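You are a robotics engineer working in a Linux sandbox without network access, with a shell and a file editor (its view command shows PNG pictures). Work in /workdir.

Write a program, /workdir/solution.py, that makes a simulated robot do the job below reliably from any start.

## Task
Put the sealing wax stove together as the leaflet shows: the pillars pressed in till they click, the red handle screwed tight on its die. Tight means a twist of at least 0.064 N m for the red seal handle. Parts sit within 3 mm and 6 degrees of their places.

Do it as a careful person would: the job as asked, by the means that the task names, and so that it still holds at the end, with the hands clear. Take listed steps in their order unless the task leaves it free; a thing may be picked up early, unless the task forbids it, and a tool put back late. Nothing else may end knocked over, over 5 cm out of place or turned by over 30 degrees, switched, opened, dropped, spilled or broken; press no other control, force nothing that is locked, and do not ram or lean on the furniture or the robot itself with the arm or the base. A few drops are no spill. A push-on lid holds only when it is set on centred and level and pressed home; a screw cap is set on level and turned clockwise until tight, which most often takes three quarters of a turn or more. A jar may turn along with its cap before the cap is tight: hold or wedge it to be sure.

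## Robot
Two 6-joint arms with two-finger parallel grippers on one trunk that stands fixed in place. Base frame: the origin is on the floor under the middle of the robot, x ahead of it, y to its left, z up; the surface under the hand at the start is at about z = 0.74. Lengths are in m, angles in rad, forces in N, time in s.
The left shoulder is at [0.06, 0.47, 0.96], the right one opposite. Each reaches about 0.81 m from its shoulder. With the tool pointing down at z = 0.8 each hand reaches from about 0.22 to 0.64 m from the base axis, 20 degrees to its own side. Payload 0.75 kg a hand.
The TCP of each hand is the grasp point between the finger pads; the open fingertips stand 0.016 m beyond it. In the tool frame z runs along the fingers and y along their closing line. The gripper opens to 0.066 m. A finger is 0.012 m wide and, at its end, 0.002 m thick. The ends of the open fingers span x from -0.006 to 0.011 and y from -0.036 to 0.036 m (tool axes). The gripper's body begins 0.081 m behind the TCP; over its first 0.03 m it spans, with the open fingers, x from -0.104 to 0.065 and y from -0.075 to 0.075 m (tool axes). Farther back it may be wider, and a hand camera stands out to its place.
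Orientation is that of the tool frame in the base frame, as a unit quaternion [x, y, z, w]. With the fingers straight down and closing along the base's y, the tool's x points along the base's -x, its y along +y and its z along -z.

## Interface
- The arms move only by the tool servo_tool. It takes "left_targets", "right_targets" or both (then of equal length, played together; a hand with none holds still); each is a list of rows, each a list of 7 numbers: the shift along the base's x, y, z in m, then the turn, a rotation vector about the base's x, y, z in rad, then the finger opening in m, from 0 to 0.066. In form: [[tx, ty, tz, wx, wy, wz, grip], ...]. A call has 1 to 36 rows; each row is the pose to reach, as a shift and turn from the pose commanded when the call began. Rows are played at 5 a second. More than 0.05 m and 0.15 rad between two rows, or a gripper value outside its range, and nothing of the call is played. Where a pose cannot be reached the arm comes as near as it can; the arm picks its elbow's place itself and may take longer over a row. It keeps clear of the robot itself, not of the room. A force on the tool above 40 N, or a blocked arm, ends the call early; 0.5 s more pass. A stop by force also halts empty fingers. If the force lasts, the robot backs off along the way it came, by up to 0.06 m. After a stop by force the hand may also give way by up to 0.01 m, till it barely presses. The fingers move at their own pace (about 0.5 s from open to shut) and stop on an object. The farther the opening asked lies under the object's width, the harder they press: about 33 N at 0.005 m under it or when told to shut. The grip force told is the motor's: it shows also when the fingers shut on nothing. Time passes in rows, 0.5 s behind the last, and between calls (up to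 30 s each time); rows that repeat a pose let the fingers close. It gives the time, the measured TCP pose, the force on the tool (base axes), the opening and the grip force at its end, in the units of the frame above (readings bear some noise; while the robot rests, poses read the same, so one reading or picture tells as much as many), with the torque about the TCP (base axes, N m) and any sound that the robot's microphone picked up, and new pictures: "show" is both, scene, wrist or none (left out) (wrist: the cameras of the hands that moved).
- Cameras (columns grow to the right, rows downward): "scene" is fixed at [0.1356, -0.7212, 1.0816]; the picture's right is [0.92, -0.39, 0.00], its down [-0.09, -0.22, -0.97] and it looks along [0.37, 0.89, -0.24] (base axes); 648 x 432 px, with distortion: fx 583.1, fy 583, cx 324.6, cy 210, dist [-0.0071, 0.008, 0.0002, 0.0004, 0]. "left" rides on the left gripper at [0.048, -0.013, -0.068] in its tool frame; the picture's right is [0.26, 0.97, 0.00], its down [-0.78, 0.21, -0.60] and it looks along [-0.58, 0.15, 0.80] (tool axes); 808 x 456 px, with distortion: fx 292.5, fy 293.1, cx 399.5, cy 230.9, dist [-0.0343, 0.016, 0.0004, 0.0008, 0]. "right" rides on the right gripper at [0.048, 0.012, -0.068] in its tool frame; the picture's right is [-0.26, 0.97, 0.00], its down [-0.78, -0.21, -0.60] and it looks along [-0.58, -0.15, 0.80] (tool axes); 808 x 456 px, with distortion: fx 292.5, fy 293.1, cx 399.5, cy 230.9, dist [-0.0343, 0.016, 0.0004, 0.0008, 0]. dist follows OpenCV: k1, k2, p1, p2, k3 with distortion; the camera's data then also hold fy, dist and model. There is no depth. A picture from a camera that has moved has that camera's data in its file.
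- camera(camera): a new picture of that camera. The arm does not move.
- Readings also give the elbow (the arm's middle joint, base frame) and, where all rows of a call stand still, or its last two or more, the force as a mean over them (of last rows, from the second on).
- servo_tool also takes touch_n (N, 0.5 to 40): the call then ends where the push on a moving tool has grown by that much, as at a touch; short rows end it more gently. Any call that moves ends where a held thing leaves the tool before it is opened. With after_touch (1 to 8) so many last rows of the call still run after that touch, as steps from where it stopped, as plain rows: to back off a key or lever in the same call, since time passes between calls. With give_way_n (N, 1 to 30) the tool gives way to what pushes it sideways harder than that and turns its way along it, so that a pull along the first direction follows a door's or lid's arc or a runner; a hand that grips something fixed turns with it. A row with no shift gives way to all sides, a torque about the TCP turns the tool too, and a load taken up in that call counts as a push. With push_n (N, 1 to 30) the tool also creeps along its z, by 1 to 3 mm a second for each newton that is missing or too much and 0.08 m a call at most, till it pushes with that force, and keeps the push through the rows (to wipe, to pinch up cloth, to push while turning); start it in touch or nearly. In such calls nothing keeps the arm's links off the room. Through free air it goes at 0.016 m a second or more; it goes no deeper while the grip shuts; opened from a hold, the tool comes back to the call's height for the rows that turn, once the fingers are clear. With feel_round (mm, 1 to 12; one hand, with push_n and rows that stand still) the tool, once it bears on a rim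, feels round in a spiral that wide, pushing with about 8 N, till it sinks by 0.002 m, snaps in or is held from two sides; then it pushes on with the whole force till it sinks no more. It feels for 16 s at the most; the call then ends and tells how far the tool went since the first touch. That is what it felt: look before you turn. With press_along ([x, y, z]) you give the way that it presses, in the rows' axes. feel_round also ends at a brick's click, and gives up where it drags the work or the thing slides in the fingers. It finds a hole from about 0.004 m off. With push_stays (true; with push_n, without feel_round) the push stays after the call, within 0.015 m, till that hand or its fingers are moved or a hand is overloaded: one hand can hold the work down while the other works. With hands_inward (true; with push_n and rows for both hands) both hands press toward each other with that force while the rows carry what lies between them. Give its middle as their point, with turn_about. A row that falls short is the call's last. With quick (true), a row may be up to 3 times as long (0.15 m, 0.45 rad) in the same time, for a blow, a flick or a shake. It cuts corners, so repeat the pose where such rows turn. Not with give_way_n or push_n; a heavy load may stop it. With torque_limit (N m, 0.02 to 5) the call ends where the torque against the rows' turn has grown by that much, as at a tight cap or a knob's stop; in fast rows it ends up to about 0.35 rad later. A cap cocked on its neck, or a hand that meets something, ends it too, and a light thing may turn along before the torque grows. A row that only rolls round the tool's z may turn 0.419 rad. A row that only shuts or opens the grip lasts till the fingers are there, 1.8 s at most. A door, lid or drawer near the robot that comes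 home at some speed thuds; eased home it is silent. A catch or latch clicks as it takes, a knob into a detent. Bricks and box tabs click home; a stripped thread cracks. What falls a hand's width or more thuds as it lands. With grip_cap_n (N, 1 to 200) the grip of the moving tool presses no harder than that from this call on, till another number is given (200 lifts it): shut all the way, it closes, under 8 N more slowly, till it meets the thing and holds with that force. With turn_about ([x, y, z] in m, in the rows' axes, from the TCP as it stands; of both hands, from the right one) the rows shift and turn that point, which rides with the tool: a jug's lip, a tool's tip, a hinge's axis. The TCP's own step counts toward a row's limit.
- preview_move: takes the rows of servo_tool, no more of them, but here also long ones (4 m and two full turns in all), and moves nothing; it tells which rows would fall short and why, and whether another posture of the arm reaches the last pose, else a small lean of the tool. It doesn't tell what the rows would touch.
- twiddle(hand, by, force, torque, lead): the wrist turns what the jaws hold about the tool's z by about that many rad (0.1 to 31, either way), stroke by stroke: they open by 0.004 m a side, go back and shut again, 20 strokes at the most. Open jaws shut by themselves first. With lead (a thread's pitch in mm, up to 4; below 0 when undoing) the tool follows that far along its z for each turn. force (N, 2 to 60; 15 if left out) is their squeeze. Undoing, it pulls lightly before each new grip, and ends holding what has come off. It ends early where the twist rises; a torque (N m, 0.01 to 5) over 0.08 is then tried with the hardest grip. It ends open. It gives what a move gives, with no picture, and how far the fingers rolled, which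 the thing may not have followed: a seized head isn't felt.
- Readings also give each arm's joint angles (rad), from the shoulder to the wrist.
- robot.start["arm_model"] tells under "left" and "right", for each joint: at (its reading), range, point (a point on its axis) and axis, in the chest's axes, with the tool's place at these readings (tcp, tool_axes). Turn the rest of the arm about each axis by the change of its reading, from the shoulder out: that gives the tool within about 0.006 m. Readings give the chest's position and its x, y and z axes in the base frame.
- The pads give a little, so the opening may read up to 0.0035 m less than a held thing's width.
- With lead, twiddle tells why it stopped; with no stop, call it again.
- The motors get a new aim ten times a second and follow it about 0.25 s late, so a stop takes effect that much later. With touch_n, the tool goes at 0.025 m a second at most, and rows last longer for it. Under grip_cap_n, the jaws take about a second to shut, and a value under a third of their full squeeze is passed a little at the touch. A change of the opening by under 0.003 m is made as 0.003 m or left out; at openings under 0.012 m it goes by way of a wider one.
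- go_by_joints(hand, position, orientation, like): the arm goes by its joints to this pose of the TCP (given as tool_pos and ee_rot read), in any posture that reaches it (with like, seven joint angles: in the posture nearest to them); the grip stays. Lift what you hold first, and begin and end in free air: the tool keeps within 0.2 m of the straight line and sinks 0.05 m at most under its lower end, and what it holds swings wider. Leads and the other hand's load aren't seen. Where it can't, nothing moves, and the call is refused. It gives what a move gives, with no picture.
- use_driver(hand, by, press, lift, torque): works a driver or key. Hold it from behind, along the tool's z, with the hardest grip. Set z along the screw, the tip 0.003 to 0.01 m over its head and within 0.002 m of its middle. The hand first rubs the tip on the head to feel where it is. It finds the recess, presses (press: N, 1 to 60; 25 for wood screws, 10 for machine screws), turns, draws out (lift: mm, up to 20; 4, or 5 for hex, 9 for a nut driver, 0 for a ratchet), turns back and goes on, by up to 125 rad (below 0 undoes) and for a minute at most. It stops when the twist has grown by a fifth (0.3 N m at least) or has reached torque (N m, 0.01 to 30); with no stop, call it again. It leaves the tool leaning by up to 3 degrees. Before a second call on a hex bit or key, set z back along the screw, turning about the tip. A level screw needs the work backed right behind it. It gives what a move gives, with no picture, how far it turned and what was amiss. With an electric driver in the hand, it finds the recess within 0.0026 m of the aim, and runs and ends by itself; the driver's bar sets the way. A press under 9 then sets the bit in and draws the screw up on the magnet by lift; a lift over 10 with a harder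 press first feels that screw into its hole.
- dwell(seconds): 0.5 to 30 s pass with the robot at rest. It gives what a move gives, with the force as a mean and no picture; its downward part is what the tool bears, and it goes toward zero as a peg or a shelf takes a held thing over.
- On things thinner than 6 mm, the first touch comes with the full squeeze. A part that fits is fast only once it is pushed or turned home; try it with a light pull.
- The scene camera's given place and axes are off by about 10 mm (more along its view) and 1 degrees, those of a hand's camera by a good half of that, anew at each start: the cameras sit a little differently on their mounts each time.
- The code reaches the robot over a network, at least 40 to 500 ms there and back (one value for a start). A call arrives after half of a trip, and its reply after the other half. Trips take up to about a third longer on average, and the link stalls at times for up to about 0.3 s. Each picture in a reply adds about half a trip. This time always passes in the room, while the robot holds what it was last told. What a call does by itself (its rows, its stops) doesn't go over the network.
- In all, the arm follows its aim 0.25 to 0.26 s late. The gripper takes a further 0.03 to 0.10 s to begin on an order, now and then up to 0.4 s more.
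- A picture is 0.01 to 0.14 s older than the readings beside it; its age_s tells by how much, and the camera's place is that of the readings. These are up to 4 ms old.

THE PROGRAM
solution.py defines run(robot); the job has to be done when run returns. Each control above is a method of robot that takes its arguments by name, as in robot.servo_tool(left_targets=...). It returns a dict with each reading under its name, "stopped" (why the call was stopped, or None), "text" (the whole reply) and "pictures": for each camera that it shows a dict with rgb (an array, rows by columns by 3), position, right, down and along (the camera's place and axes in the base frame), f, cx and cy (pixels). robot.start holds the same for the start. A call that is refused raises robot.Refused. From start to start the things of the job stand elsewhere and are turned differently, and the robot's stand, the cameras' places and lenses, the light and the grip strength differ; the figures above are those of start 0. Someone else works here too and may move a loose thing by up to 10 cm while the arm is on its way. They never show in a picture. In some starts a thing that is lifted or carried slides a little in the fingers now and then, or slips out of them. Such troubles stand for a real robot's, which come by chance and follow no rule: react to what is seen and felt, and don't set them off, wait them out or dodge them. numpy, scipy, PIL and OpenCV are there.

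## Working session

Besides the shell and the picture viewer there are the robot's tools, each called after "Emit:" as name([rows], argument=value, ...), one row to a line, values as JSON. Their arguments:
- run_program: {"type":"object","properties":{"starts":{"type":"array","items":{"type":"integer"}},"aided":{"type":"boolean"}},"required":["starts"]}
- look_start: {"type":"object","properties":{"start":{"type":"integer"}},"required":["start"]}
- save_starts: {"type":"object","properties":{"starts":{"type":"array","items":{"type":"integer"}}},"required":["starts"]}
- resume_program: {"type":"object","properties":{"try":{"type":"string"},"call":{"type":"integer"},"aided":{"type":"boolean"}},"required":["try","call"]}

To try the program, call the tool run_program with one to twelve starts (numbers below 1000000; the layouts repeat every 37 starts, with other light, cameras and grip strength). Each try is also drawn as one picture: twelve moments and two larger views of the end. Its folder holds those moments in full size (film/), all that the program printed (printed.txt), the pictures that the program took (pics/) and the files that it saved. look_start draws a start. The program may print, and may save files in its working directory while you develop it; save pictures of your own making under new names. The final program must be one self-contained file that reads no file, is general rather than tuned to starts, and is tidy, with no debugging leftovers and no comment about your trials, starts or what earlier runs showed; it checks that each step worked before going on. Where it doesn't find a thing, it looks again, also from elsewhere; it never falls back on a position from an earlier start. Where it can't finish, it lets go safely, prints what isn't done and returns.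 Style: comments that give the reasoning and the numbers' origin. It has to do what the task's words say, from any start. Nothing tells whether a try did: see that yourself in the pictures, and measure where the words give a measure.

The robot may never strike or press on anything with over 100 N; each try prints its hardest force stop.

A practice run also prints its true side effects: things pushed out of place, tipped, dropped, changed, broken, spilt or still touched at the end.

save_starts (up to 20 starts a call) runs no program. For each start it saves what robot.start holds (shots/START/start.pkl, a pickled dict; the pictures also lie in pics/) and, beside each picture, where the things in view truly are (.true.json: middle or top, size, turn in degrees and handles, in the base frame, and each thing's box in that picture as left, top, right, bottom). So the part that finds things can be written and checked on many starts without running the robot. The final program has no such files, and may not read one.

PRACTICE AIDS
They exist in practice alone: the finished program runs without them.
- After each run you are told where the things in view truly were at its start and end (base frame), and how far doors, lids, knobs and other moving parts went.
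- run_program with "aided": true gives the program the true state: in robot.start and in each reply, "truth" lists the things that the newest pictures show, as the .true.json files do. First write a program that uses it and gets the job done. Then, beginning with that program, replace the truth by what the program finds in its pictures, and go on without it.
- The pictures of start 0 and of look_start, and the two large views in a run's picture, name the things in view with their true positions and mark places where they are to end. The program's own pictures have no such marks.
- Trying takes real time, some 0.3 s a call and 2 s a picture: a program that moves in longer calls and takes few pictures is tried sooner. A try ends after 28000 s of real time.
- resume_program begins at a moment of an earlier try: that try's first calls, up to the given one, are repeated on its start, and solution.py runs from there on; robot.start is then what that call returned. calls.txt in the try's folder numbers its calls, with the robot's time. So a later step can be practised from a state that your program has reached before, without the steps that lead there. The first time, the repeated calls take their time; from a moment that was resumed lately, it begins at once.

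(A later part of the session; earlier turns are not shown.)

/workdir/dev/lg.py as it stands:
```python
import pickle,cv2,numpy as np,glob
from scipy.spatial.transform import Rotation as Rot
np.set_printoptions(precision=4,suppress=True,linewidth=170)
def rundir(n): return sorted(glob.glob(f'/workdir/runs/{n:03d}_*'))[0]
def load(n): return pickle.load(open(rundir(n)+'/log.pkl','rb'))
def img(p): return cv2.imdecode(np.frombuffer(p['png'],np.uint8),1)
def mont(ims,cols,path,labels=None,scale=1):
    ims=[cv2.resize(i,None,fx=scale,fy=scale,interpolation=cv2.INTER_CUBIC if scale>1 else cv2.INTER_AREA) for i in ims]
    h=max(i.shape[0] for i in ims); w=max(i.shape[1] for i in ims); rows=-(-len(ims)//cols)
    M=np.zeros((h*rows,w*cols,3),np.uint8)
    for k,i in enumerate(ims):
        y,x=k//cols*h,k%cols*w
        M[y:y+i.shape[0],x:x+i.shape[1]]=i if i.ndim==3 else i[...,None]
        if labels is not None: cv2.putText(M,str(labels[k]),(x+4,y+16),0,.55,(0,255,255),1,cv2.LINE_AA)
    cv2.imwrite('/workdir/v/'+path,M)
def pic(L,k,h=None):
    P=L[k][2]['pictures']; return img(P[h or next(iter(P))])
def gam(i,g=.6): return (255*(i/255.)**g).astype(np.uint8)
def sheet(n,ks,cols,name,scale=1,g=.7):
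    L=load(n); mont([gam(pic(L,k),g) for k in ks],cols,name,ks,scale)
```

Emit:
run_program(starts=[216,217,218,219,220,221,222,223,224,225,226,227], aided=false)

```text
start 216: the program ran to its end; ended at 576 s after 352 calls; force stops 0; side effects: none; picture: runs/039_start216/film.png
truly, at the start (base frame, m): tea light middle [0.382, 0.145, 0.755], turned -69.0 degrees; copper hob plate middle [0.465, 0.14, 0.761], turned -90.0 degrees; wax melting spoon middle [0.506, -0.01, 0.754], turned -86.0 degrees; square brass seal die middle [0.551, -0.237, 0.76], turned 56.0 degrees; brass pillar middle [0.525, 0.24, 0.78], turned 90.0 degrees; brass pillar middle [0.525, 0.3, 0.78], turned 90.0 degrees; brass pillar middle [0.595, 0.24, 0.78], turned 90.0 degrees; brass pillar middle [0.595, 0.3, 0.78], turned 90.0 degrees; red seal handle middle [0.431, -0.014, 0.759], turned 58.0 degrees; wax project board middle [0.555, 0.05, 0.75], turned -90.0 degrees; walnut stove base middle [0.605, 0.03, 0.784], turned -90.0 degrees
truly, at the end (base frame, m): tea light middle [0.603, 0.08, 0.765], turned 70.0 degrees; copper hob plate middle [0.603, 0.082, 0.812], turned -90.0 degrees; wax melting spoon middle [0.603, 0.037, 0.814], turned -89.0 degrees; square brass seal die middle [0.579, -0.039, 0.768], turned 87.0 degrees; brass pillar middle [0.625, 0.102, 0.787], turned 91.0 degrees; brass pillar middle [0.583, 0.102, 0.787], turned 75.0 degrees; brass pillar middle [0.625, 0.06, 0.787], turned 165.0 degrees; brass pillar middle [0.583, 0.06, 0.787], turned 61.0 degrees; red seal handle middle [0.579, -0.039, 0.807], turned -163.0 degrees
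The handle bears a twist of 0.22 N m.
The stove is assembled.

start 217: the program ran to its end; ended at 508 s after 320 calls; force stops 0; side effects: none; picture: runs/039_start217/film.png
truly, at the start (base frame, m): tea light middle [0.38, 0.016, 0.757], turned -163.0 degrees; copper hob plate middle [0.365, 0.14, 0.761], turned -90.0 degrees; wax melting spoon middle [0.37, -0.163, 0.758], turned -43.0 degrees; square brass seal die middle [0.536, -0.25, 0.76], turned -134.0 degrees; brass pillar middle [0.425, 0.24, 0.78], turned 90.0 degrees; brass pillar middle [0.425, 0.3, 0.78], turned 90.0 degrees; brass pillar middle [0.495, 0.24, 0.78], turned 90.0 degrees; brass pillar middle [0.495, 0.3, 0.78], turned 90.0 degrees; red seal handle middle [0.622, -0.039, 0.757], turned 4.0 degrees; walnut stove base middle [0.505, 0.03, 0.784], turned -90.0 degrees; wax project board middle [0.455, 0.05, 0.75], turned -90.0 degrees
truly, at the end (base frame, m): tea light middle [0.501, 0.082, 0.765], turned -149.0 degrees; copper hob plate middle [0.5, 0.082, 0.812], turned -90.0 degrees; wax melting spoon middle [0.501, 0.036, 0.814], turned -90.0 degrees; square brass seal die middle [0.476, -0.038, 0.768], turned 176.0 degrees; brass pillar middle [0.522, 0.103, 0.787], turned 75.0 degrees; brass pillar middle [0.48, 0.103, 0.787], turned 72.0 degrees; brass pillar middle [0.522, 0.061, 0.787], turned 75.0 degrees; brass pillar middle [0.48, 0.061, 0.787], turned 91.0 degrees; red seal handle middle [0.476, -0.038, 0.807], turned -60.0 degrees; wax project board middle [0.455, 0.05, 0.75], turned -90.0 degrees
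The handle bears a twist of 0.29 N m.
The stove is assembled.

start 218: the program ran to its end; ended at 876 s after 516 calls; force stops 0; side effects: none; picture: runs/039_start218/film.png
truly, at the start (base frame, m): tea light middle [0.429, 0.07, 0.757], turned -135.0 degrees; copper hob plate middle [0.465, 0.19, 0.761], turned -90.0 degrees; wax melting spoon middle [0.565, -0.099, 0.754], turned 116.0 degrees; square brass seal die middle [0.478, -0.081, 0.76], turned 11.0 degrees; brass pillar middle [0.525, 0.29, 0.78], turned 90.0 degrees; brass pillar middle [0.525, 0.35, 0.78], turned 90.0 degrees; brass pillar middle [0.595, 0.29, 0.78], turned 90.0 degrees; brass pillar middle [0.595, 0.35, 0.78], turned 90.0 degrees; red seal handle middle [0.69, -0.212, 0.759], turned 37.0 degrees; wax project board middle [0.555, 0.1, 0.75], turned -90.0 degrees; walnut stove base middle [0.605, 0.08, 0.784], turned -90.0 degrees
truly, at the end (base frame, m): tea light middle [0.605, 0.13, 0.765], turned -128.0 degrees; copper hob plate middle [0.605, 0.13, 0.812], turned -90.0 degrees; wax melting spoon middle [0.606, 0.084, 0.814], turned -90.0 degrees; square brass seal die middle [0.58, 0.01, 0.768], turned 87.0 degrees; brass pillar middle [0.626, 0.151, 0.787], turned 98.0 degrees; brass pillar middle [0.584, 0.151, 0.787], turned 61.0 degrees; brass pillar middle [0.626, 0.109, 0.787], turned 75.0 degrees; brass pillar middle [0.584, 0.109, 0.787], turned 75.0 degrees; red seal handle middle [0.58, 0.01, 0.807], turned 176.0 degrees
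Mishap: the tea light can't be set as it sits in the fingers
The handle bears a twist of 0.25 N m.
The stove is assembled.

start 219: the program ran to its end; ended at 548 s after 350 calls; force stops 0; side effects: none; picture: runs/039_start219/film.png
truly, at the start (base frame, m): tea light middle [0.486, 0.445, 0.756], turned 67.0 degrees; copper hob plate middle [0.415, 0.19, 0.761], turned -90.0 degrees; wax melting spoon middle [0.494, -0.192, 0.754], turned -60.0 degrees; square brass seal die middle [0.596, -0.217, 0.76], turned 109.0 degrees; brass pillar middle [0.475, 0.29, 0.78], turned 90.0 degrees; brass pillar middle [0.475, 0.35, 0.78], turned 90.0 degrees; brass pillar middle [0.545, 0.29, 0.78], turned 90.0 degrees; brass pillar middle [0.545, 0.35, 0.78], turned 90.0 degrees; red seal handle middle [0.363, -0.148, 0.759], turned 159.0 degrees; wax project board middle [0.505, 0.1, 0.75], turned -90.0 degrees; walnut stove base middle [0.555, 0.08, 0.784], turned -90.0 degrees; wax stove leaflet middle [0.796, 0.17, 0.873], turned -87.0 degrees
truly, at the end (base frame, m): tea light middle [0.554, 0.13, 0.765], turned -52.0 degrees; copper hob plate middle [0.554, 0.131, 0.812], turned -90.0 degrees; wax melting spoon middle [0.554, 0.085, 0.814], turned -90.0 degrees; square brass seal die middle [0.529, 0.01, 0.768], turned 177.0 degrees; brass pillar middle [0.575, 0.151, 0.787], turned 89.0 degrees; brass pillar middle [0.533, 0.151, 0.787], turned 73.0 degrees; brass pillar middle [0.575, 0.109, 0.787], turned 75.0 degrees; brass pillar middle [0.533, 0.109, 0.787], turned 61.0 degrees; red seal handle middle [0.529, 0.01, 0.807], turned -124.0 degrees; wax project board middle [0.505, 0.1, 0.75], turned -90.0 degrees; keepsake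 box middle [0.515, -0.635, 0.755], turned -90.0 degrees
The handle bears a twist of 0.25 N m.
The stove is assembled.

start 220: the program ran to its end; ended at 493 s after 310 calls; force stops 0; side effects: none; picture: runs/039_start220/film.png
truly, at the start (base frame, m): tea light middle [0.458, 0.397, 0.756], turned -166.0 degrees; copper hob plate middle [0.365, 0.14, 0.761], turned -90.0 degrees; wax melting spoon middle [0.329, -0.201, 0.75], turned 0.0 degrees; square brass seal die middle [0.628, -0.182, 0.757], turned -12.0 degrees; brass pillar middle [0.425, 0.24, 0.78], turned 90.0 degrees; brass pillar middle [0.425, 0.3, 0.78], turned 90.0 degrees; brass pillar middle [0.495, 0.24, 0.78], turned 90.0 degrees; brass pillar middle [0.495, 0.3, 0.78], turned 90.0 degrees; red seal handle middle [0.305, -0.035, 0.759], turned 157.0 degrees; wax project board middle [0.455, 0.05, 0.75], turned -90.0 degrees; walnut stove base middle [0.505, 0.03, 0.784], turned -90.0 degrees
truly, at the end (base frame, m): tea light middle [0.506, 0.079, 0.765], turned 62.0 degrees; copper hob plate middle [0.506, 0.08, 0.812], turned -90.0 degrees; wax melting spoon middle [0.507, 0.036, 0.814], turned -90.0 degrees; square brass seal die middle [0.48, -0.04, 0.768], turned 86.0 degrees; brass pillar middle [0.527, 0.101, 0.787], turned 88.0 degrees; brass pillar middle [0.485, 0.101, 0.787], turned 75.0 degrees; brass pillar middle [0.527, 0.059, 0.787], turned 75.0 degrees; brass pillar middle [0.485, 0.059, 0.787], turned 60.0 degrees; red seal handle middle [0.48, -0.04, 0.807], turned -120.0 degrees; wax project board middle [0.455, 0.05, 0.75], turned -90.0 degrees
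The handle bears a twist of 0.23 N m.
The stove is assembled.

start 221: the program ran to its end; ended at 661 s after 329 calls; force stops 0; side effects: none; picture: runs/039_start221/film.png
truly, at the start (base frame, m): tea light middle [0.328, 0.337, 0.757], turned 140.0 degrees; copper hob plate middle [0.365, 0.14, 0.761], turned -90.0 degrees; wax melting spoon middle [0.393, -0.157, 0.758], turned -105.0 degrees; square brass seal die middle [0.493, -0.095, 0.76], turned 96.0 degrees; brass pillar middle [0.425, 0.24, 0.78], turned 90.0 degrees; brass pillar middle [0.425, 0.3, 0.78], turned 90.0 degrees; brass pillar middle [0.495, 0.24, 0.78], turned 90.0 degrees; brass pillar middle [0.495, 0.3, 0.78], turned 90.0 degrees; red seal handle middle [0.454, -0.259, 0.759], turned 135.0 degrees; wax project board middle [0.455, 0.05, 0.75], turned -90.0 degrees; walnut stove base middle [0.505, 0.03, 0.784], turned -90.0 degrees
truly, at the end (base frame, m): tea light middle [0.504, 0.08, 0.765], turned 116.0 degrees; copper hob plate middle [0.504, 0.081, 0.812], turned -90.0 degrees; wax melting spoon middle [0.505, 0.035, 0.814], turned -90.0 degrees; brass pillar middle [0.525, 0.102, 0.787], turned 76.0 degrees; brass pillar middle [0.483, 0.102, 0.787], turned 61.0 degrees; brass pillar middle [0.525, 0.06, 0.787], turned 76.0 degrees; brass pillar middle [0.483, 0.06, 0.787], turned 61.0 degrees; red seal handle middle [0.479, -0.039, 0.807], turned -120.0 degrees; wax project board middle [0.455, 0.05, 0.75], turned -90.0 degrees
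Mishap: the pillar slipped out of the fingers
The handle bears a twist of 0.22 N m.
The stove is assembled.

start 222: the program ran to its end; ended at 656 s after 369 calls; force stops 0; side effects: none; picture: runs/039_start222/film.png
truly, at the start (base frame, m): tea light middle [0.284, 0.318, 0.755], turned 158.0 degrees; copper hob plate middle [0.365, 0.19, 0.761], turned -90.0 degrees; wax melting spoon middle [0.576, -0.115, 0.753], turned 10.0 degrees; square brass seal die middle [0.327, -0.184, 0.76], turned 157.0 degrees; brass pillar middle [0.425, 0.29, 0.78], turned 90.0 degrees; brass pillar middle [0.425, 0.35, 0.78], turned 90.0 degrees; brass pillar middle [0.495, 0.29, 0.78], turned 90.0 degrees; brass pillar middle [0.495, 0.35, 0.78], turned 90.0 degrees; red seal handle middle [0.287, 0.041, 0.755], turned 129.0 degrees; walnut stove base middle [0.505, 0.08, 0.784], turned -90.0 degrees; wax project board middle [0.455, 0.1, 0.75], turned -90.0 degrees
truly, at the end (base frame, m): tea light middle [0.503, 0.131, 0.765], turned -145.0 degrees; copper hob plate middle [0.502, 0.132, 0.812], turned -89.0 degrees; wax melting spoon middle [0.503, 0.087, 0.814], turned -89.0 degrees; square brass seal die middle [0.479, 0.011, 0.768], turned 87.0 degrees; brass pillar middle [0.524, 0.152, 0.787], turned 90.0 degrees; brass pillar middle [0.482, 0.152, 0.787], turned 75.0 degrees; brass pillar middle [0.524, 0.11, 0.787], turned 76.0 degrees; brass pillar middle [0.482, 0.11, 0.787], turned 61.0 degrees; red seal handle middle [0.479, 0.011, 0.807], turned 118.0 degrees; wax project board middle [0.455, 0.1, 0.75], turned -90.0 degrees; keepsake box middle [0.465, -0.635, 0.755], turned -90.0 degrees; walnut stove base middle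 [0.503, 0.081, 0.784], turned -89.0 degrees; folded red t-shirt middle [0.501, -0.637, 0.775], turned -89.0 degrees; folded green t-shirt middle [0.508, -0.636, 0.754], turned -91.0 degrees
The handle bears a twist of 0.23 N m.
The stove is assembled.

start 223: the program ran to its end; ended at 760 s after 407 calls; force stops 0; side effects: none; picture: runs/039_start223/film.png
truly, at the start (base frame, m): tea light middle [0.38, 0.009, 0.754], turned -156.0 degrees; copper hob plate middle [0.465, 0.14, 0.761], turned -90.0 degrees; wax melting spoon middle [0.52, -0.256, 0.754], turned 163.0 degrees; square brass seal die middle [0.559, -0.168, 0.76], turned 3.0 degrees; brass pillar middle [0.525, 0.24, 0.78], turned 90.0 degrees; brass pillar middle [0.525, 0.3, 0.78], turned 90.0 degrees; brass pillar middle [0.595, 0.24, 0.78], turned 90.0 degrees; brass pillar middle [0.595, 0.3, 0.78], turned 90.0 degrees; red seal handle middle [0.509, -0.05, 0.759], turned 63.0 degrees; wax project board middle [0.555, 0.05, 0.75], turned -90.0 degrees; walnut stove base middle [0.605, 0.03, 0.784], turned -90.0 degrees
truly, at the end (base frame, m): tea light middle [0.605, 0.08, 0.765], turned -40.0 degrees; copper hob plate middle [0.604, 0.081, 0.812], turned -90.0 degrees; wax melting spoon middle [0.605, 0.035, 0.814], turned -90.0 degrees; square brass seal die middle [0.58, -0.04, 0.768], turned -93.0 degrees; brass pillar middle [0.625, 0.101, 0.787], turned 90.0 degrees; brass pillar middle [0.583, 0.101, 0.787], turned 77.0 degrees; brass pillar middle [0.625, 0.059, 0.787], turned 150.0 degrees; brass pillar middle [0.583, 0.059, 0.787], turned 58.0 degrees; red seal handle middle [0.58, -0.04, 0.807], turned -143.0 degrees
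Mishap: the tea light can't be set as it sits in the fingers
The handle bears a twist of 0.38 N m.
The stove is assembled.

start 224: the program ran to its end; ended at 521 s after 308 calls; force stops 0; side effects: none; picture: runs/039_start224/film.png
truly, at the start (base frame, m): tea light middle [0.334, 0.283, 0.757], turned -111.0 degrees; copper hob plate middle [0.365, 0.14, 0.761], turned -90.0 degrees; wax melting spoon middle [0.387, -0.244, 0.754], turned 64.0 degrees; square brass seal die middle [0.474, -0.199, 0.76], turned -25.0 degrees; brass pillar middle [0.425, 0.24, 0.78], turned 90.0 degrees; brass pillar middle [0.425, 0.3, 0.78], turned 90.0 degrees; brass pillar middle [0.495, 0.24, 0.78], turned 90.0 degrees; brass pillar middle [0.495, 0.3, 0.78], turned 90.0 degrees; red seal handle middle [0.386, -0.019, 0.759], turned 67.0 degrees; wax project board middle [0.455, 0.05, 0.75], turned -90.0 degrees; walnut stove base middle [0.505, 0.03, 0.784], turned -90.0 degrees
truly, at the end (base frame, m): tea light middle [0.506, 0.079, 0.765], turned -109.0 degrees; copper hob plate middle [0.505, 0.079, 0.812], turned -91.0 degrees; wax melting spoon middle [0.506, 0.034, 0.814], turned -91.0 degrees; square brass seal die middle [0.48, -0.041, 0.768], turned -4.0 degrees; brass pillar middle [0.527, 0.099, 0.787], turned 59.0 degrees; brass pillar middle [0.485, 0.1, 0.787], turned 75.0 degrees; brass pillar middle [0.527, 0.057, 0.787], turned 85.0 degrees; brass pillar middle [0.485, 0.058, 0.787], turned 74.0 degrees; red seal handle middle [0.48, -0.041, 0.807], turned 174.0 degrees; wax project board middle [0.455, 0.05, 0.75], turned -90.0 degrees
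The handle bears a twist of 0.31 N m.
The stove is assembled.

start 225: the program ran to its end; ended at 634 s after 400 calls; force stops 0; side effects: none; picture: runs/039_start225/film.png
truly, at the start (base frame, m): tea light middle [0.356, 0.001, 0.757], turned -145.0 degrees; copper hob plate middle [0.365, 0.14, 0.761], turned -90.0 degrees; wax melting spoon middle [0.322, -0.228, 0.752], turned 159.0 degrees; square brass seal die middle [0.309, -0.157, 0.76], turned -88.0 degrees; brass pillar middle [0.425, 0.24, 0.78], turned 90.0 degrees; brass pillar middle [0.425, 0.3, 0.78], turned 90.0 degrees; brass pillar middle [0.495, 0.24, 0.78], turned 90.0 degrees; brass pillar middle [0.495, 0.3, 0.78], turned 90.0 degrees; red seal handle middle [0.368, -0.112, 0.759], turned 54.0 degrees; wax project board middle [0.455, 0.05, 0.75], turned -90.0 degrees; walnut stove base middle [0.505, 0.03, 0.784], turned -90.0 degrees
truly, at the end (base frame, m): tea light middle [0.505, 0.081, 0.765], turned -124.0 degrees; copper hob plate middle [0.505, 0.081, 0.812], turned -90.0 degrees; wax melting spoon middle [0.505, 0.035, 0.814], turned -90.0 degrees; square brass seal die middle [0.48, -0.04, 0.768], turned -4.0 degrees; brass pillar middle [0.485, 0.101, 0.787], turned 94.0 degrees; brass pillar middle [0.526, 0.059, 0.787], turned 91.0 degrees; brass pillar middle [0.484, 0.059, 0.787], turned 91.0 degrees; red seal handle middle [0.48, -0.04, 0.807], turned -4.0 degrees; wax project board middle [0.455, 0.05, 0.75], turned -90.0 degrees
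Mishap: the tea light can't be set as it sits in the fingers
Mishap: the die slipped out of the fingers
The handle bears a twist of 0.31 N m.
The stove is assembled.

start 226: the program ran to its end; ended at 530 s after 330 calls; force stops 0; side effects: none; picture: runs/039_start226/film.png
truly, at the start (base frame, m): tea light middle [0.493, 0.364, 0.757], turned 134.0 degrees; copper hob plate middle [0.415, 0.14, 0.761], turned -90.0 degrees; wax melting spoon middle [0.411, -0.126, 0.758], turned -80.0 degrees; square brass seal die middle [0.674, -0.262, 0.758], turned -17.0 degrees; brass pillar middle [0.475, 0.24, 0.78], turned 90.0 degrees; brass pillar middle [0.475, 0.3, 0.78], turned 90.0 degrees; brass pillar middle [0.545, 0.24, 0.78], turned 90.0 degrees; brass pillar middle [0.545, 0.3, 0.78], turned 90.0 degrees; red seal handle middle [0.719, -0.193, 0.752], turned 158.0 degrees; walnut stove base middle [0.555, 0.03, 0.784], turned -90.0 degrees; wax project board middle [0.505, 0.05, 0.75], turned -90.0 degrees
truly, at the end (base frame, m): tea light middle [0.554, 0.081, 0.765], turned 116.0 degrees; copper hob plate middle [0.554, 0.081, 0.812], turned -90.0 degrees; wax melting spoon middle [0.553, 0.036, 0.814], turned -90.0 degrees; square brass seal die middle [0.529, -0.039, 0.768], turned -3.0 degrees; brass pillar middle [0.575, 0.102, 0.787], turned 78.0 degrees; brass pillar middle [0.533, 0.102, 0.787], turned 75.0 degrees; brass pillar middle [0.575, 0.06, 0.787], turned 75.0 degrees; brass pillar middle [0.533, 0.06, 0.787], turned 60.0 degrees; red seal handle middle [0.529, -0.039, 0.807], turned 56.0 degrees; wax project board middle [0.505, 0.05, 0.75], turned -90.0 degrees
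The handle bears a twist of 0.37 N m.
The stove is assembled.

start 227: the program ran to its end; ended at 599 s after 315 calls; force stops 0; side effects: none; picture: runs/039_start227/film.png
truly, at the start (base frame, m): tea light middle [0.301, 0.262, 0.757], turned -123.0 degrees; copper hob plate middle [0.365, 0.14, 0.761], turned -90.0 degrees; wax melting spoon middle [0.335, -0.137, 0.754], turned -40.0 degrees; square brass seal die middle [0.393, -0.042, 0.76], turned 50.0 degrees; brass pillar middle [0.425, 0.24, 0.78], turned 90.0 degrees; brass pillar middle [0.425, 0.3, 0.78], turned 90.0 degrees; brass pillar middle [0.495, 0.24, 0.78], turned 90.0 degrees; brass pillar middle [0.495, 0.3, 0.78], turned 90.0 degrees; red seal handle middle [0.602, -0.126, 0.759], turned 149.0 degrees; wax project board middle [0.455, 0.05, 0.75], turned -90.0 degrees; walnut stove base middle [0.505, 0.03, 0.784], turned -90.0 degrees
truly, at the end (base frame, m): tea light middle [0.503, 0.081, 0.765], turned -131.0 degrees; copper hob plate middle [0.503, 0.08, 0.812], turned -90.0 degrees; wax melting spoon middle [0.503, 0.035, 0.814], turned -91.0 degrees; square brass seal die middle [0.478, -0.04, 0.768], turned -4.0 degrees; brass pillar middle [0.483, 0.101, 0.787], turned 74.0 degrees; brass pillar middle [0.525, 0.059, 0.787], turned 70.0 degrees; brass pillar middle [0.483, 0.059, 0.787], turned 60.0 degrees; red seal handle middle [0.478, -0.04, 0.807], turned -129.0 degrees; wax project board middle [0.455, 0.05, 0.75], turned -90.0 degrees
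The handle bears a twist of 0.24 N m.
The stove is assembled.
```

```bash
cd /workdir/dev; md5sum ../solution.py ../runs/039_start216/solution.py; python - <<'E'
from lg import *
import os
ims=[];lab=[]
for n in range(216,228):
    fs=sorted(glob.glob('/workdir/runs/039_start%d/pics/*.png'%n))
    ims.append(gam(cv2.imread(fs[-1]),.8)[:300,130:690]); lab.append('%d %s'%(n,os.path.basename(fs[-1])[:5]))
mont(ims,3,'a.png',lab,scale=1)
E
ls ../runs/039_start221 ../runs/039_start221/film
```

```text
030b102170847353b84a762ad4f7e84d  ../solution.py
030b102170847353b84a762ad4f7e84d  ../runs/039_start216/solution.py
../runs/039_start221:
calls.txt
film
film.png
pics
printed.txt
solution.py

../runs/039_start221/film:
00_0s.png
01_29s.png
02_64s.png
03_94s.png
04_116s.png
05_145s.png
06_210s.png
07_264s.png
08_334s.png
09_416s.png
10_580s.png
11_661s.png
```

View /workdir/v/a.png

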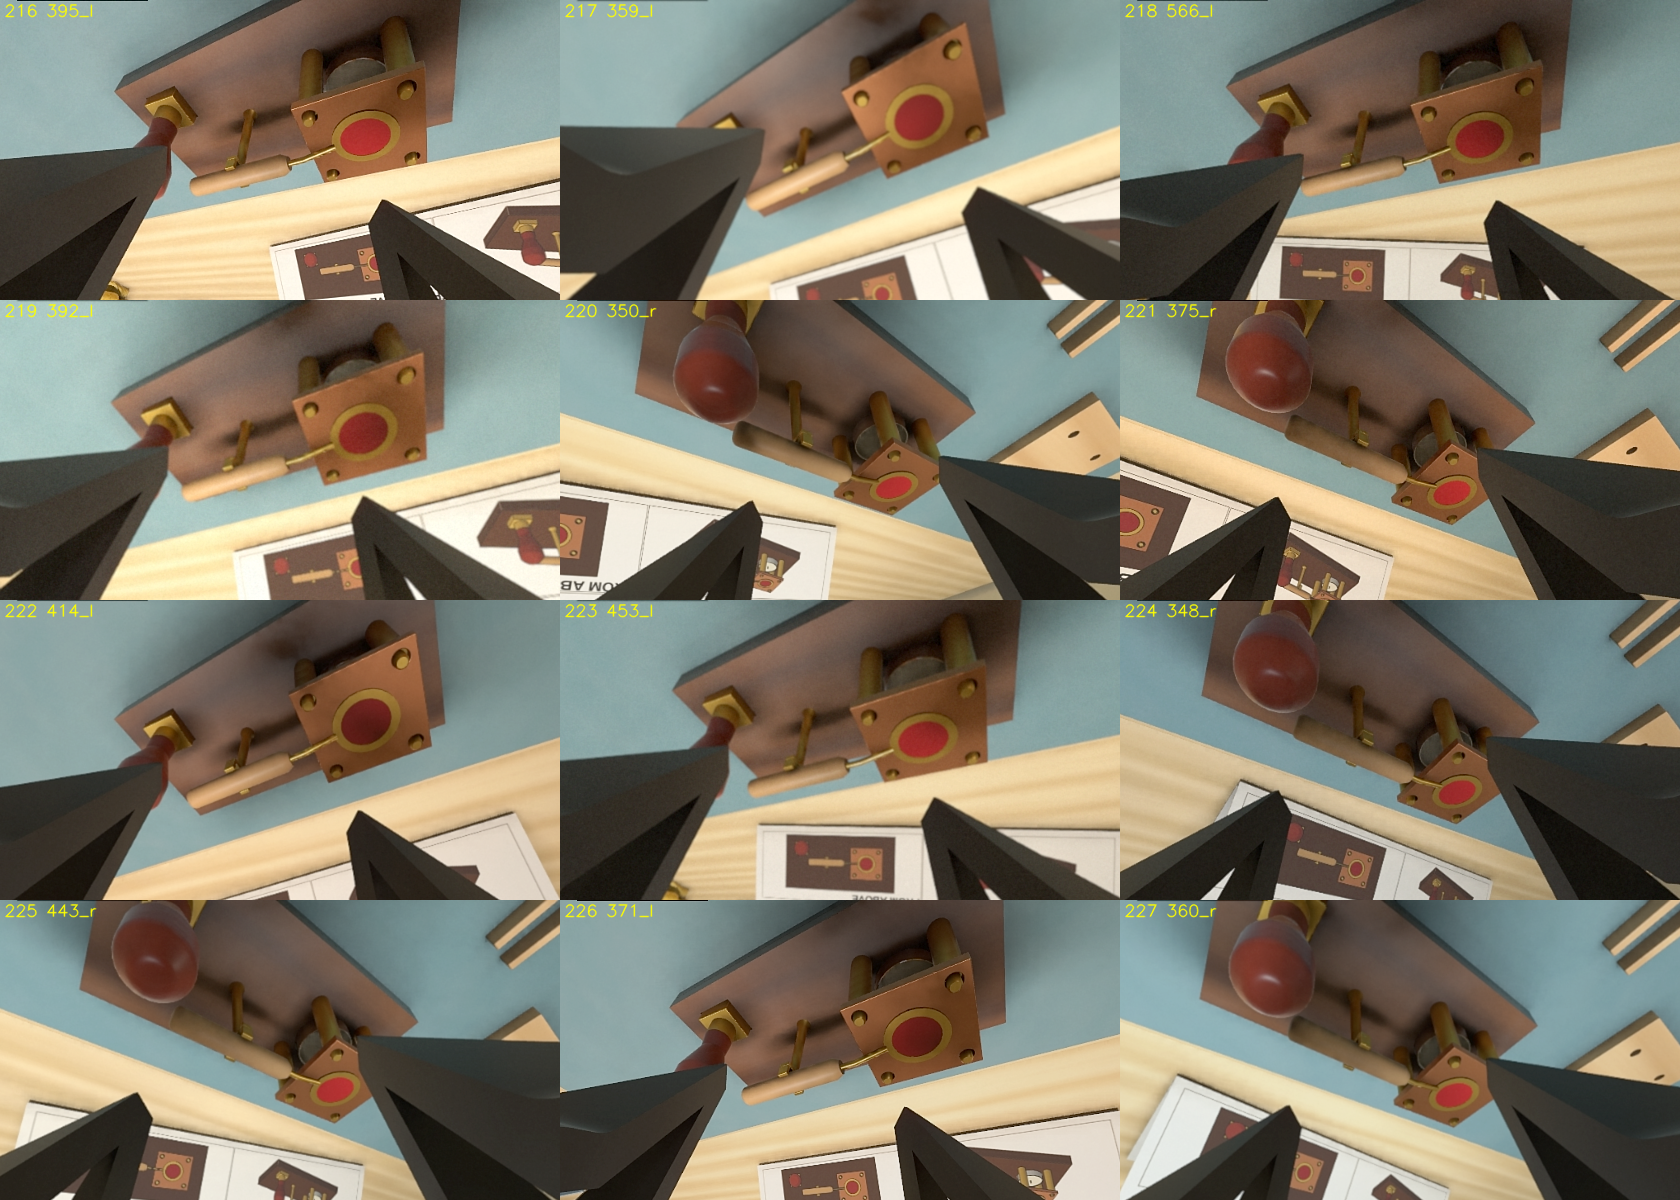

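```bash
cd /workdir/dev; python - <<'E'
from lg import *
import os,json
ims=[];lab=[]
for n in range(216,228):
    fs=sorted(glob.glob('/workdir/runs/039_start%d/pics/*_left.png'%n)); nums=[int(os.path.basename(f)[:3]) for f in fs]
    # the look from just before the longest-but-one gap is mid-pillar: take the picture before the 4th gap of >=9 (pressing)
    gaps=[k for k in range(len(fs)-1) if 7<=nums[k+1]-nums[k]<=16 and nums[k]>40]
    k=gaps[min(3,len(gaps)-1)]
    ims.append(gam(cv2.imread(fs[k]),.7)[:260,200:640]); lab.append('%d %s'%(n,os.path.basename(fs[k])[:5]))
mont(ims,4,'a.png',lab,scale=1)
ims=[];lab=[]
for n in (218,223,225):
    fs=[f for f in sorted(glob.glob('/workdir/runs/039_start%d/pics/*.png'%n)) if int(os.path.basename(f)[:3])>12][:24]
    ims+=[gam(cv2.imread(f),.8)[:330,140:680] for f in fs]; lab+=['%d %s'%(n,os.path.basename(f)[:5]) for f in fs]
mont(ims,8,'b.png',lab,scale=.42)
E
cat ../start0/pics/000_scene.json | head -c 600; echo; python -c "
import json;d=json.load(open('/workdir/shots/0/pics/000_scene.true.json'));print(json.dumps(d)[:1800])"
```

```text
{"position": [0.1356, -0.7212, 1.0816], "right": [0.9223, -0.3865, 0.0], "down": [-0.0938, -0.2238, -0.9701], "along": [0.3749, 0.8947, -0.2427], "f": 583.1, "cx": 324.6, "cy": 210.0, "fy": 583.0, "dist": [-0.0071, 0.008, 0.0002, 0.0004, 0], "model": "radial", "age_s": 0.081}
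{"time_s": 0.0, "things": [{"name": "tea light", "centre": [0.284, 0.318, 0.755], "size": [0.038, 0.038, 0.021], "yaw": 158.0, "tilt": 15, "foot_top_z": [0.738, 0.772], "box": [173, 256, 197, 276]}, {"name": "copper hob plate", "centre": [0.365, 0.19, 0.761], "size": [0.056, 0.056, 0.005], "yaw": -90.0, "tilt": 0, "foot_top_z": [0.759, 0.764], "box": [226, 269, 267, 286]}, {"name": "wax melting spoon", "centre": [0.576, -0.116, 0.753], "size": [0.122, 0.032, 0.022], "yaw": 10.0, "tilt": 8, "foot_top_z": [0.733, 0.773], "box": [422, 319, 494, 343]}, {"name": "square brass seal die", "centre": [0.327, -0.184, 0.76], "size": [0.024, 0.024, 0.027], "yaw": 157.0, "tilt": 0, "foot_top_z": [0.747, 0.774], "box": [291, 375, 315, 405]}, {"name": "brass pillar", "centre": [0.425, 0.29, 0.78], "size": [0.012, 0.012, 0.06], "yaw": 90.0, "tilt": 0, "foot_top_z": [0.75, 0.81], "box": [260, 231, 267, 260]}, {"name": "brass pillar", "centre": [0.425, 0.35, 0.78], "size": [0.012, 0.012, 0.06], "yaw": 90.0, "tilt": 0, "foot_top_z": [0.75, 0.81], "box": [251, 224, 258, 251]}, {"name": "brass pillar", "centre": [0.495, 0.29, 0.78], "size": [0.012, 0.012, 0.06], "yaw": 90.0, "tilt": 0, "foot_top_z": [0.75, 0.81], "box": [295, 227, 302, 255]}, {"name": "brass pillar", "centre": [0.495, 0.35, 0.78], "size": [0.012, 0.012, 0.06], "yaw": 90.0, "tilt": 0, "foot_top_z": [0.75, 0.81], "box": [285, 221, 292, 247]}, {"name": "red seal handle", "centre": [0.287, 0.041, 0.755], "size": [0.028, 0.028, 0.068], "yaw": 129.0, "tilt": 92, "foot_top_z": [0.74, 0.77], "box": [199, 309, 244, 331]}, {"name": "wax project board", "centre": [0.455, 0.1, 0.75], "size": [0.68, 0.32, 0.021], "yaw": -90.0, "tilt": 0, "foot_top_z": [0.74, 0.761], "box": [181, 235, 550, 433]}, {"name": "walnut stove base", "centre": [
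```

View /workdir/v/a.png

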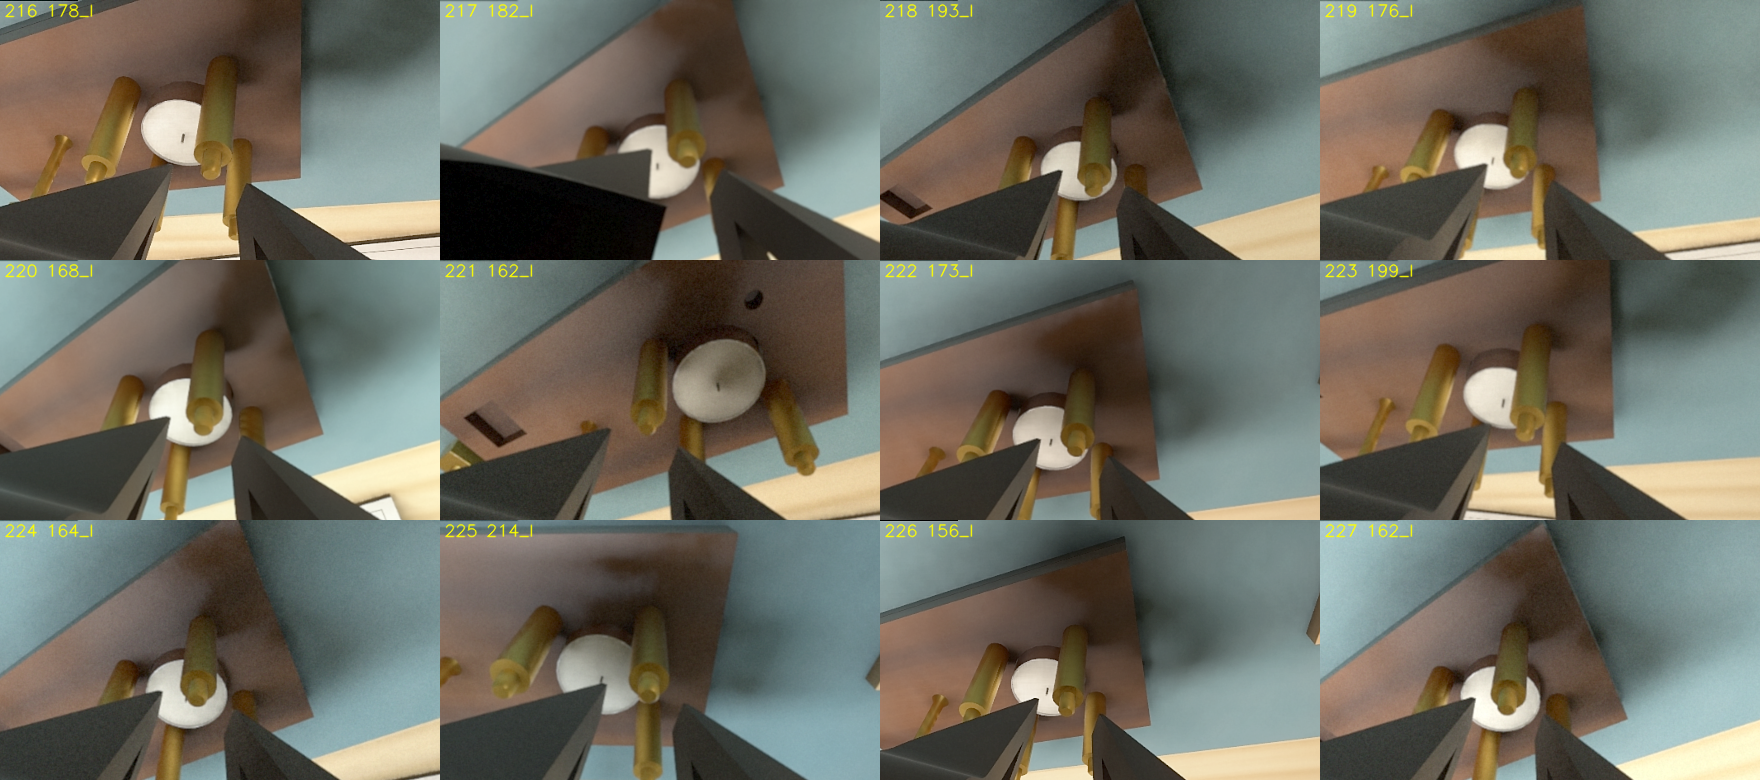

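View /workdir/v/b.png

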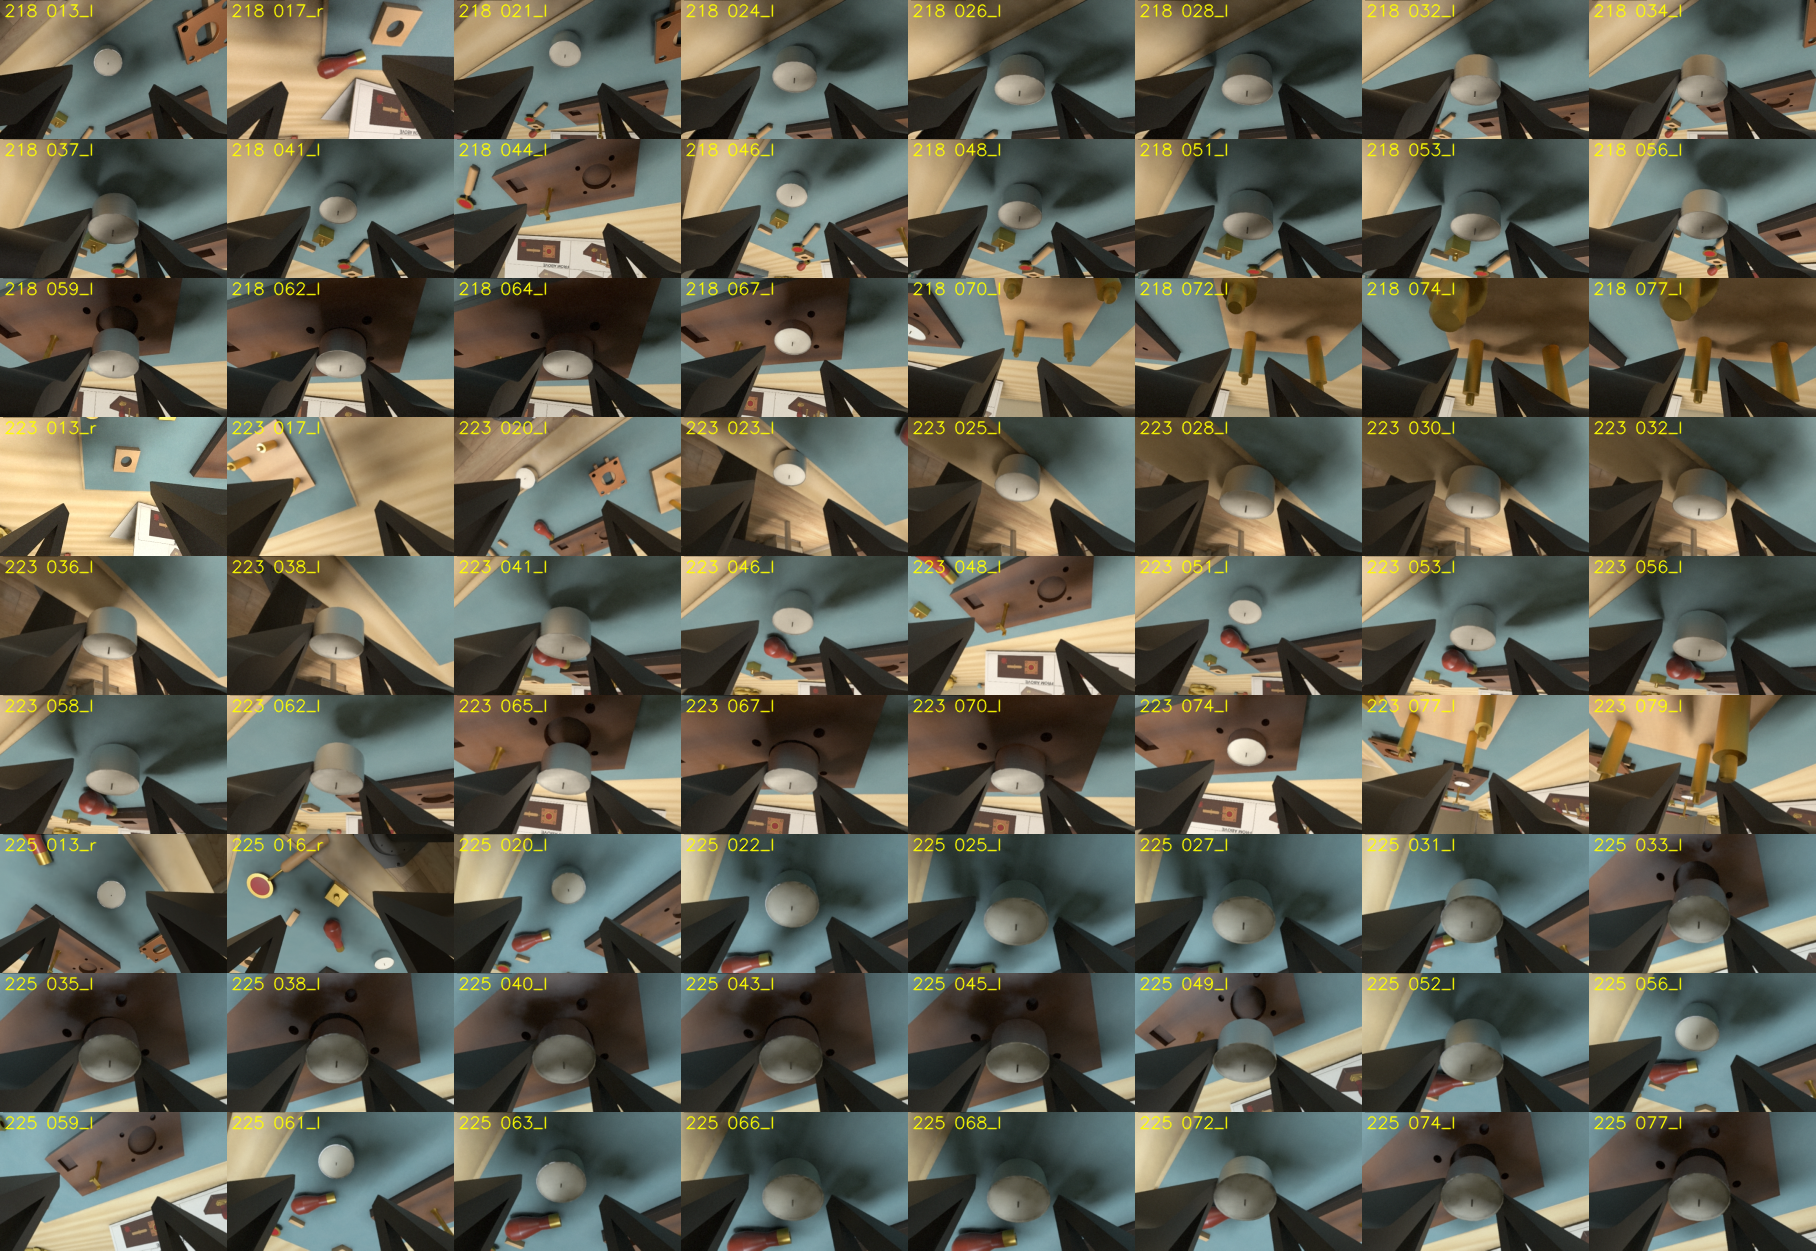

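View /workdir/runs/039_start217/film.png

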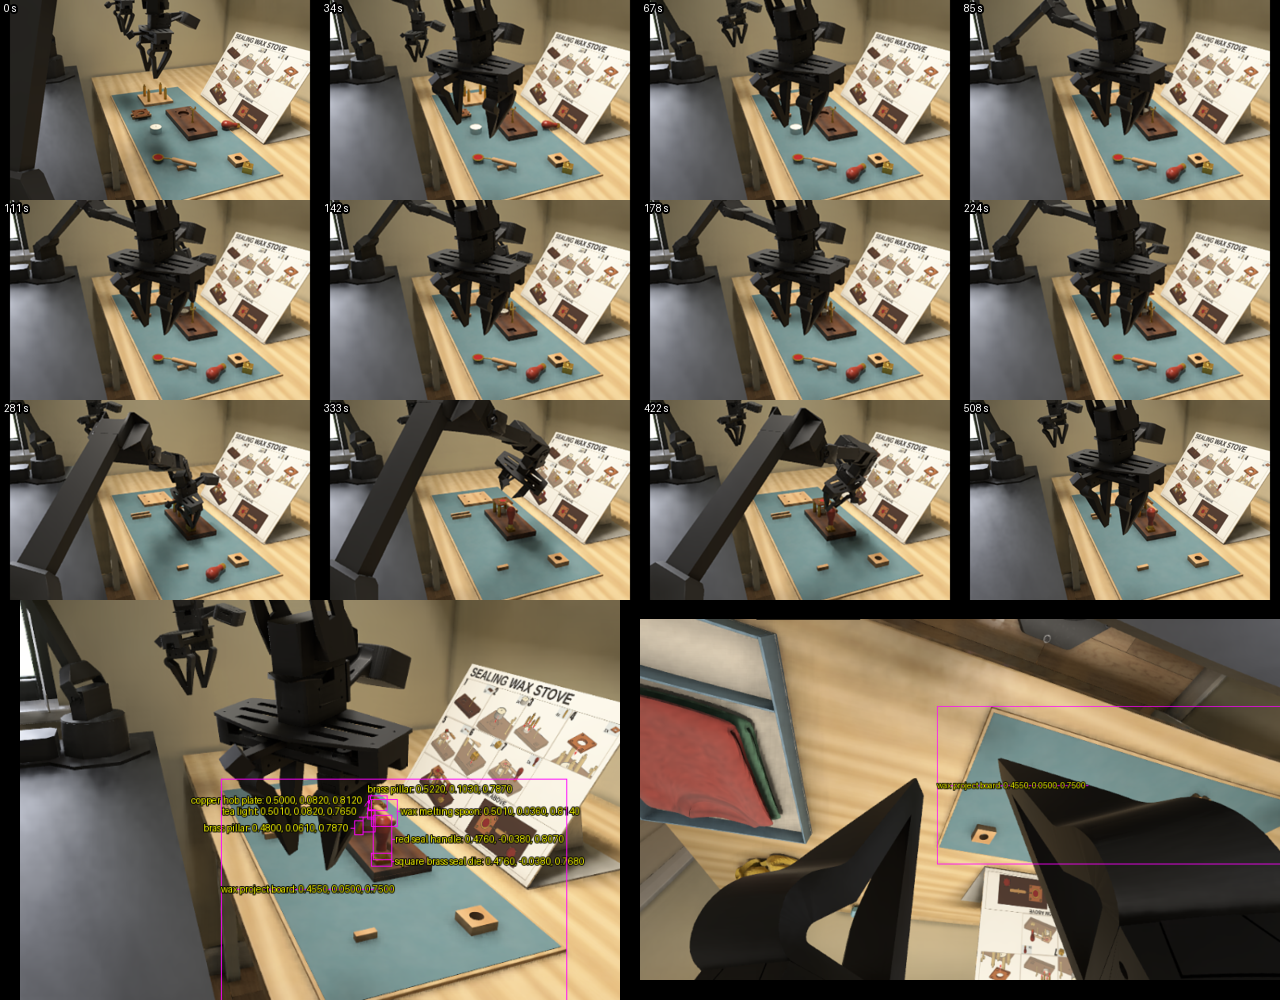

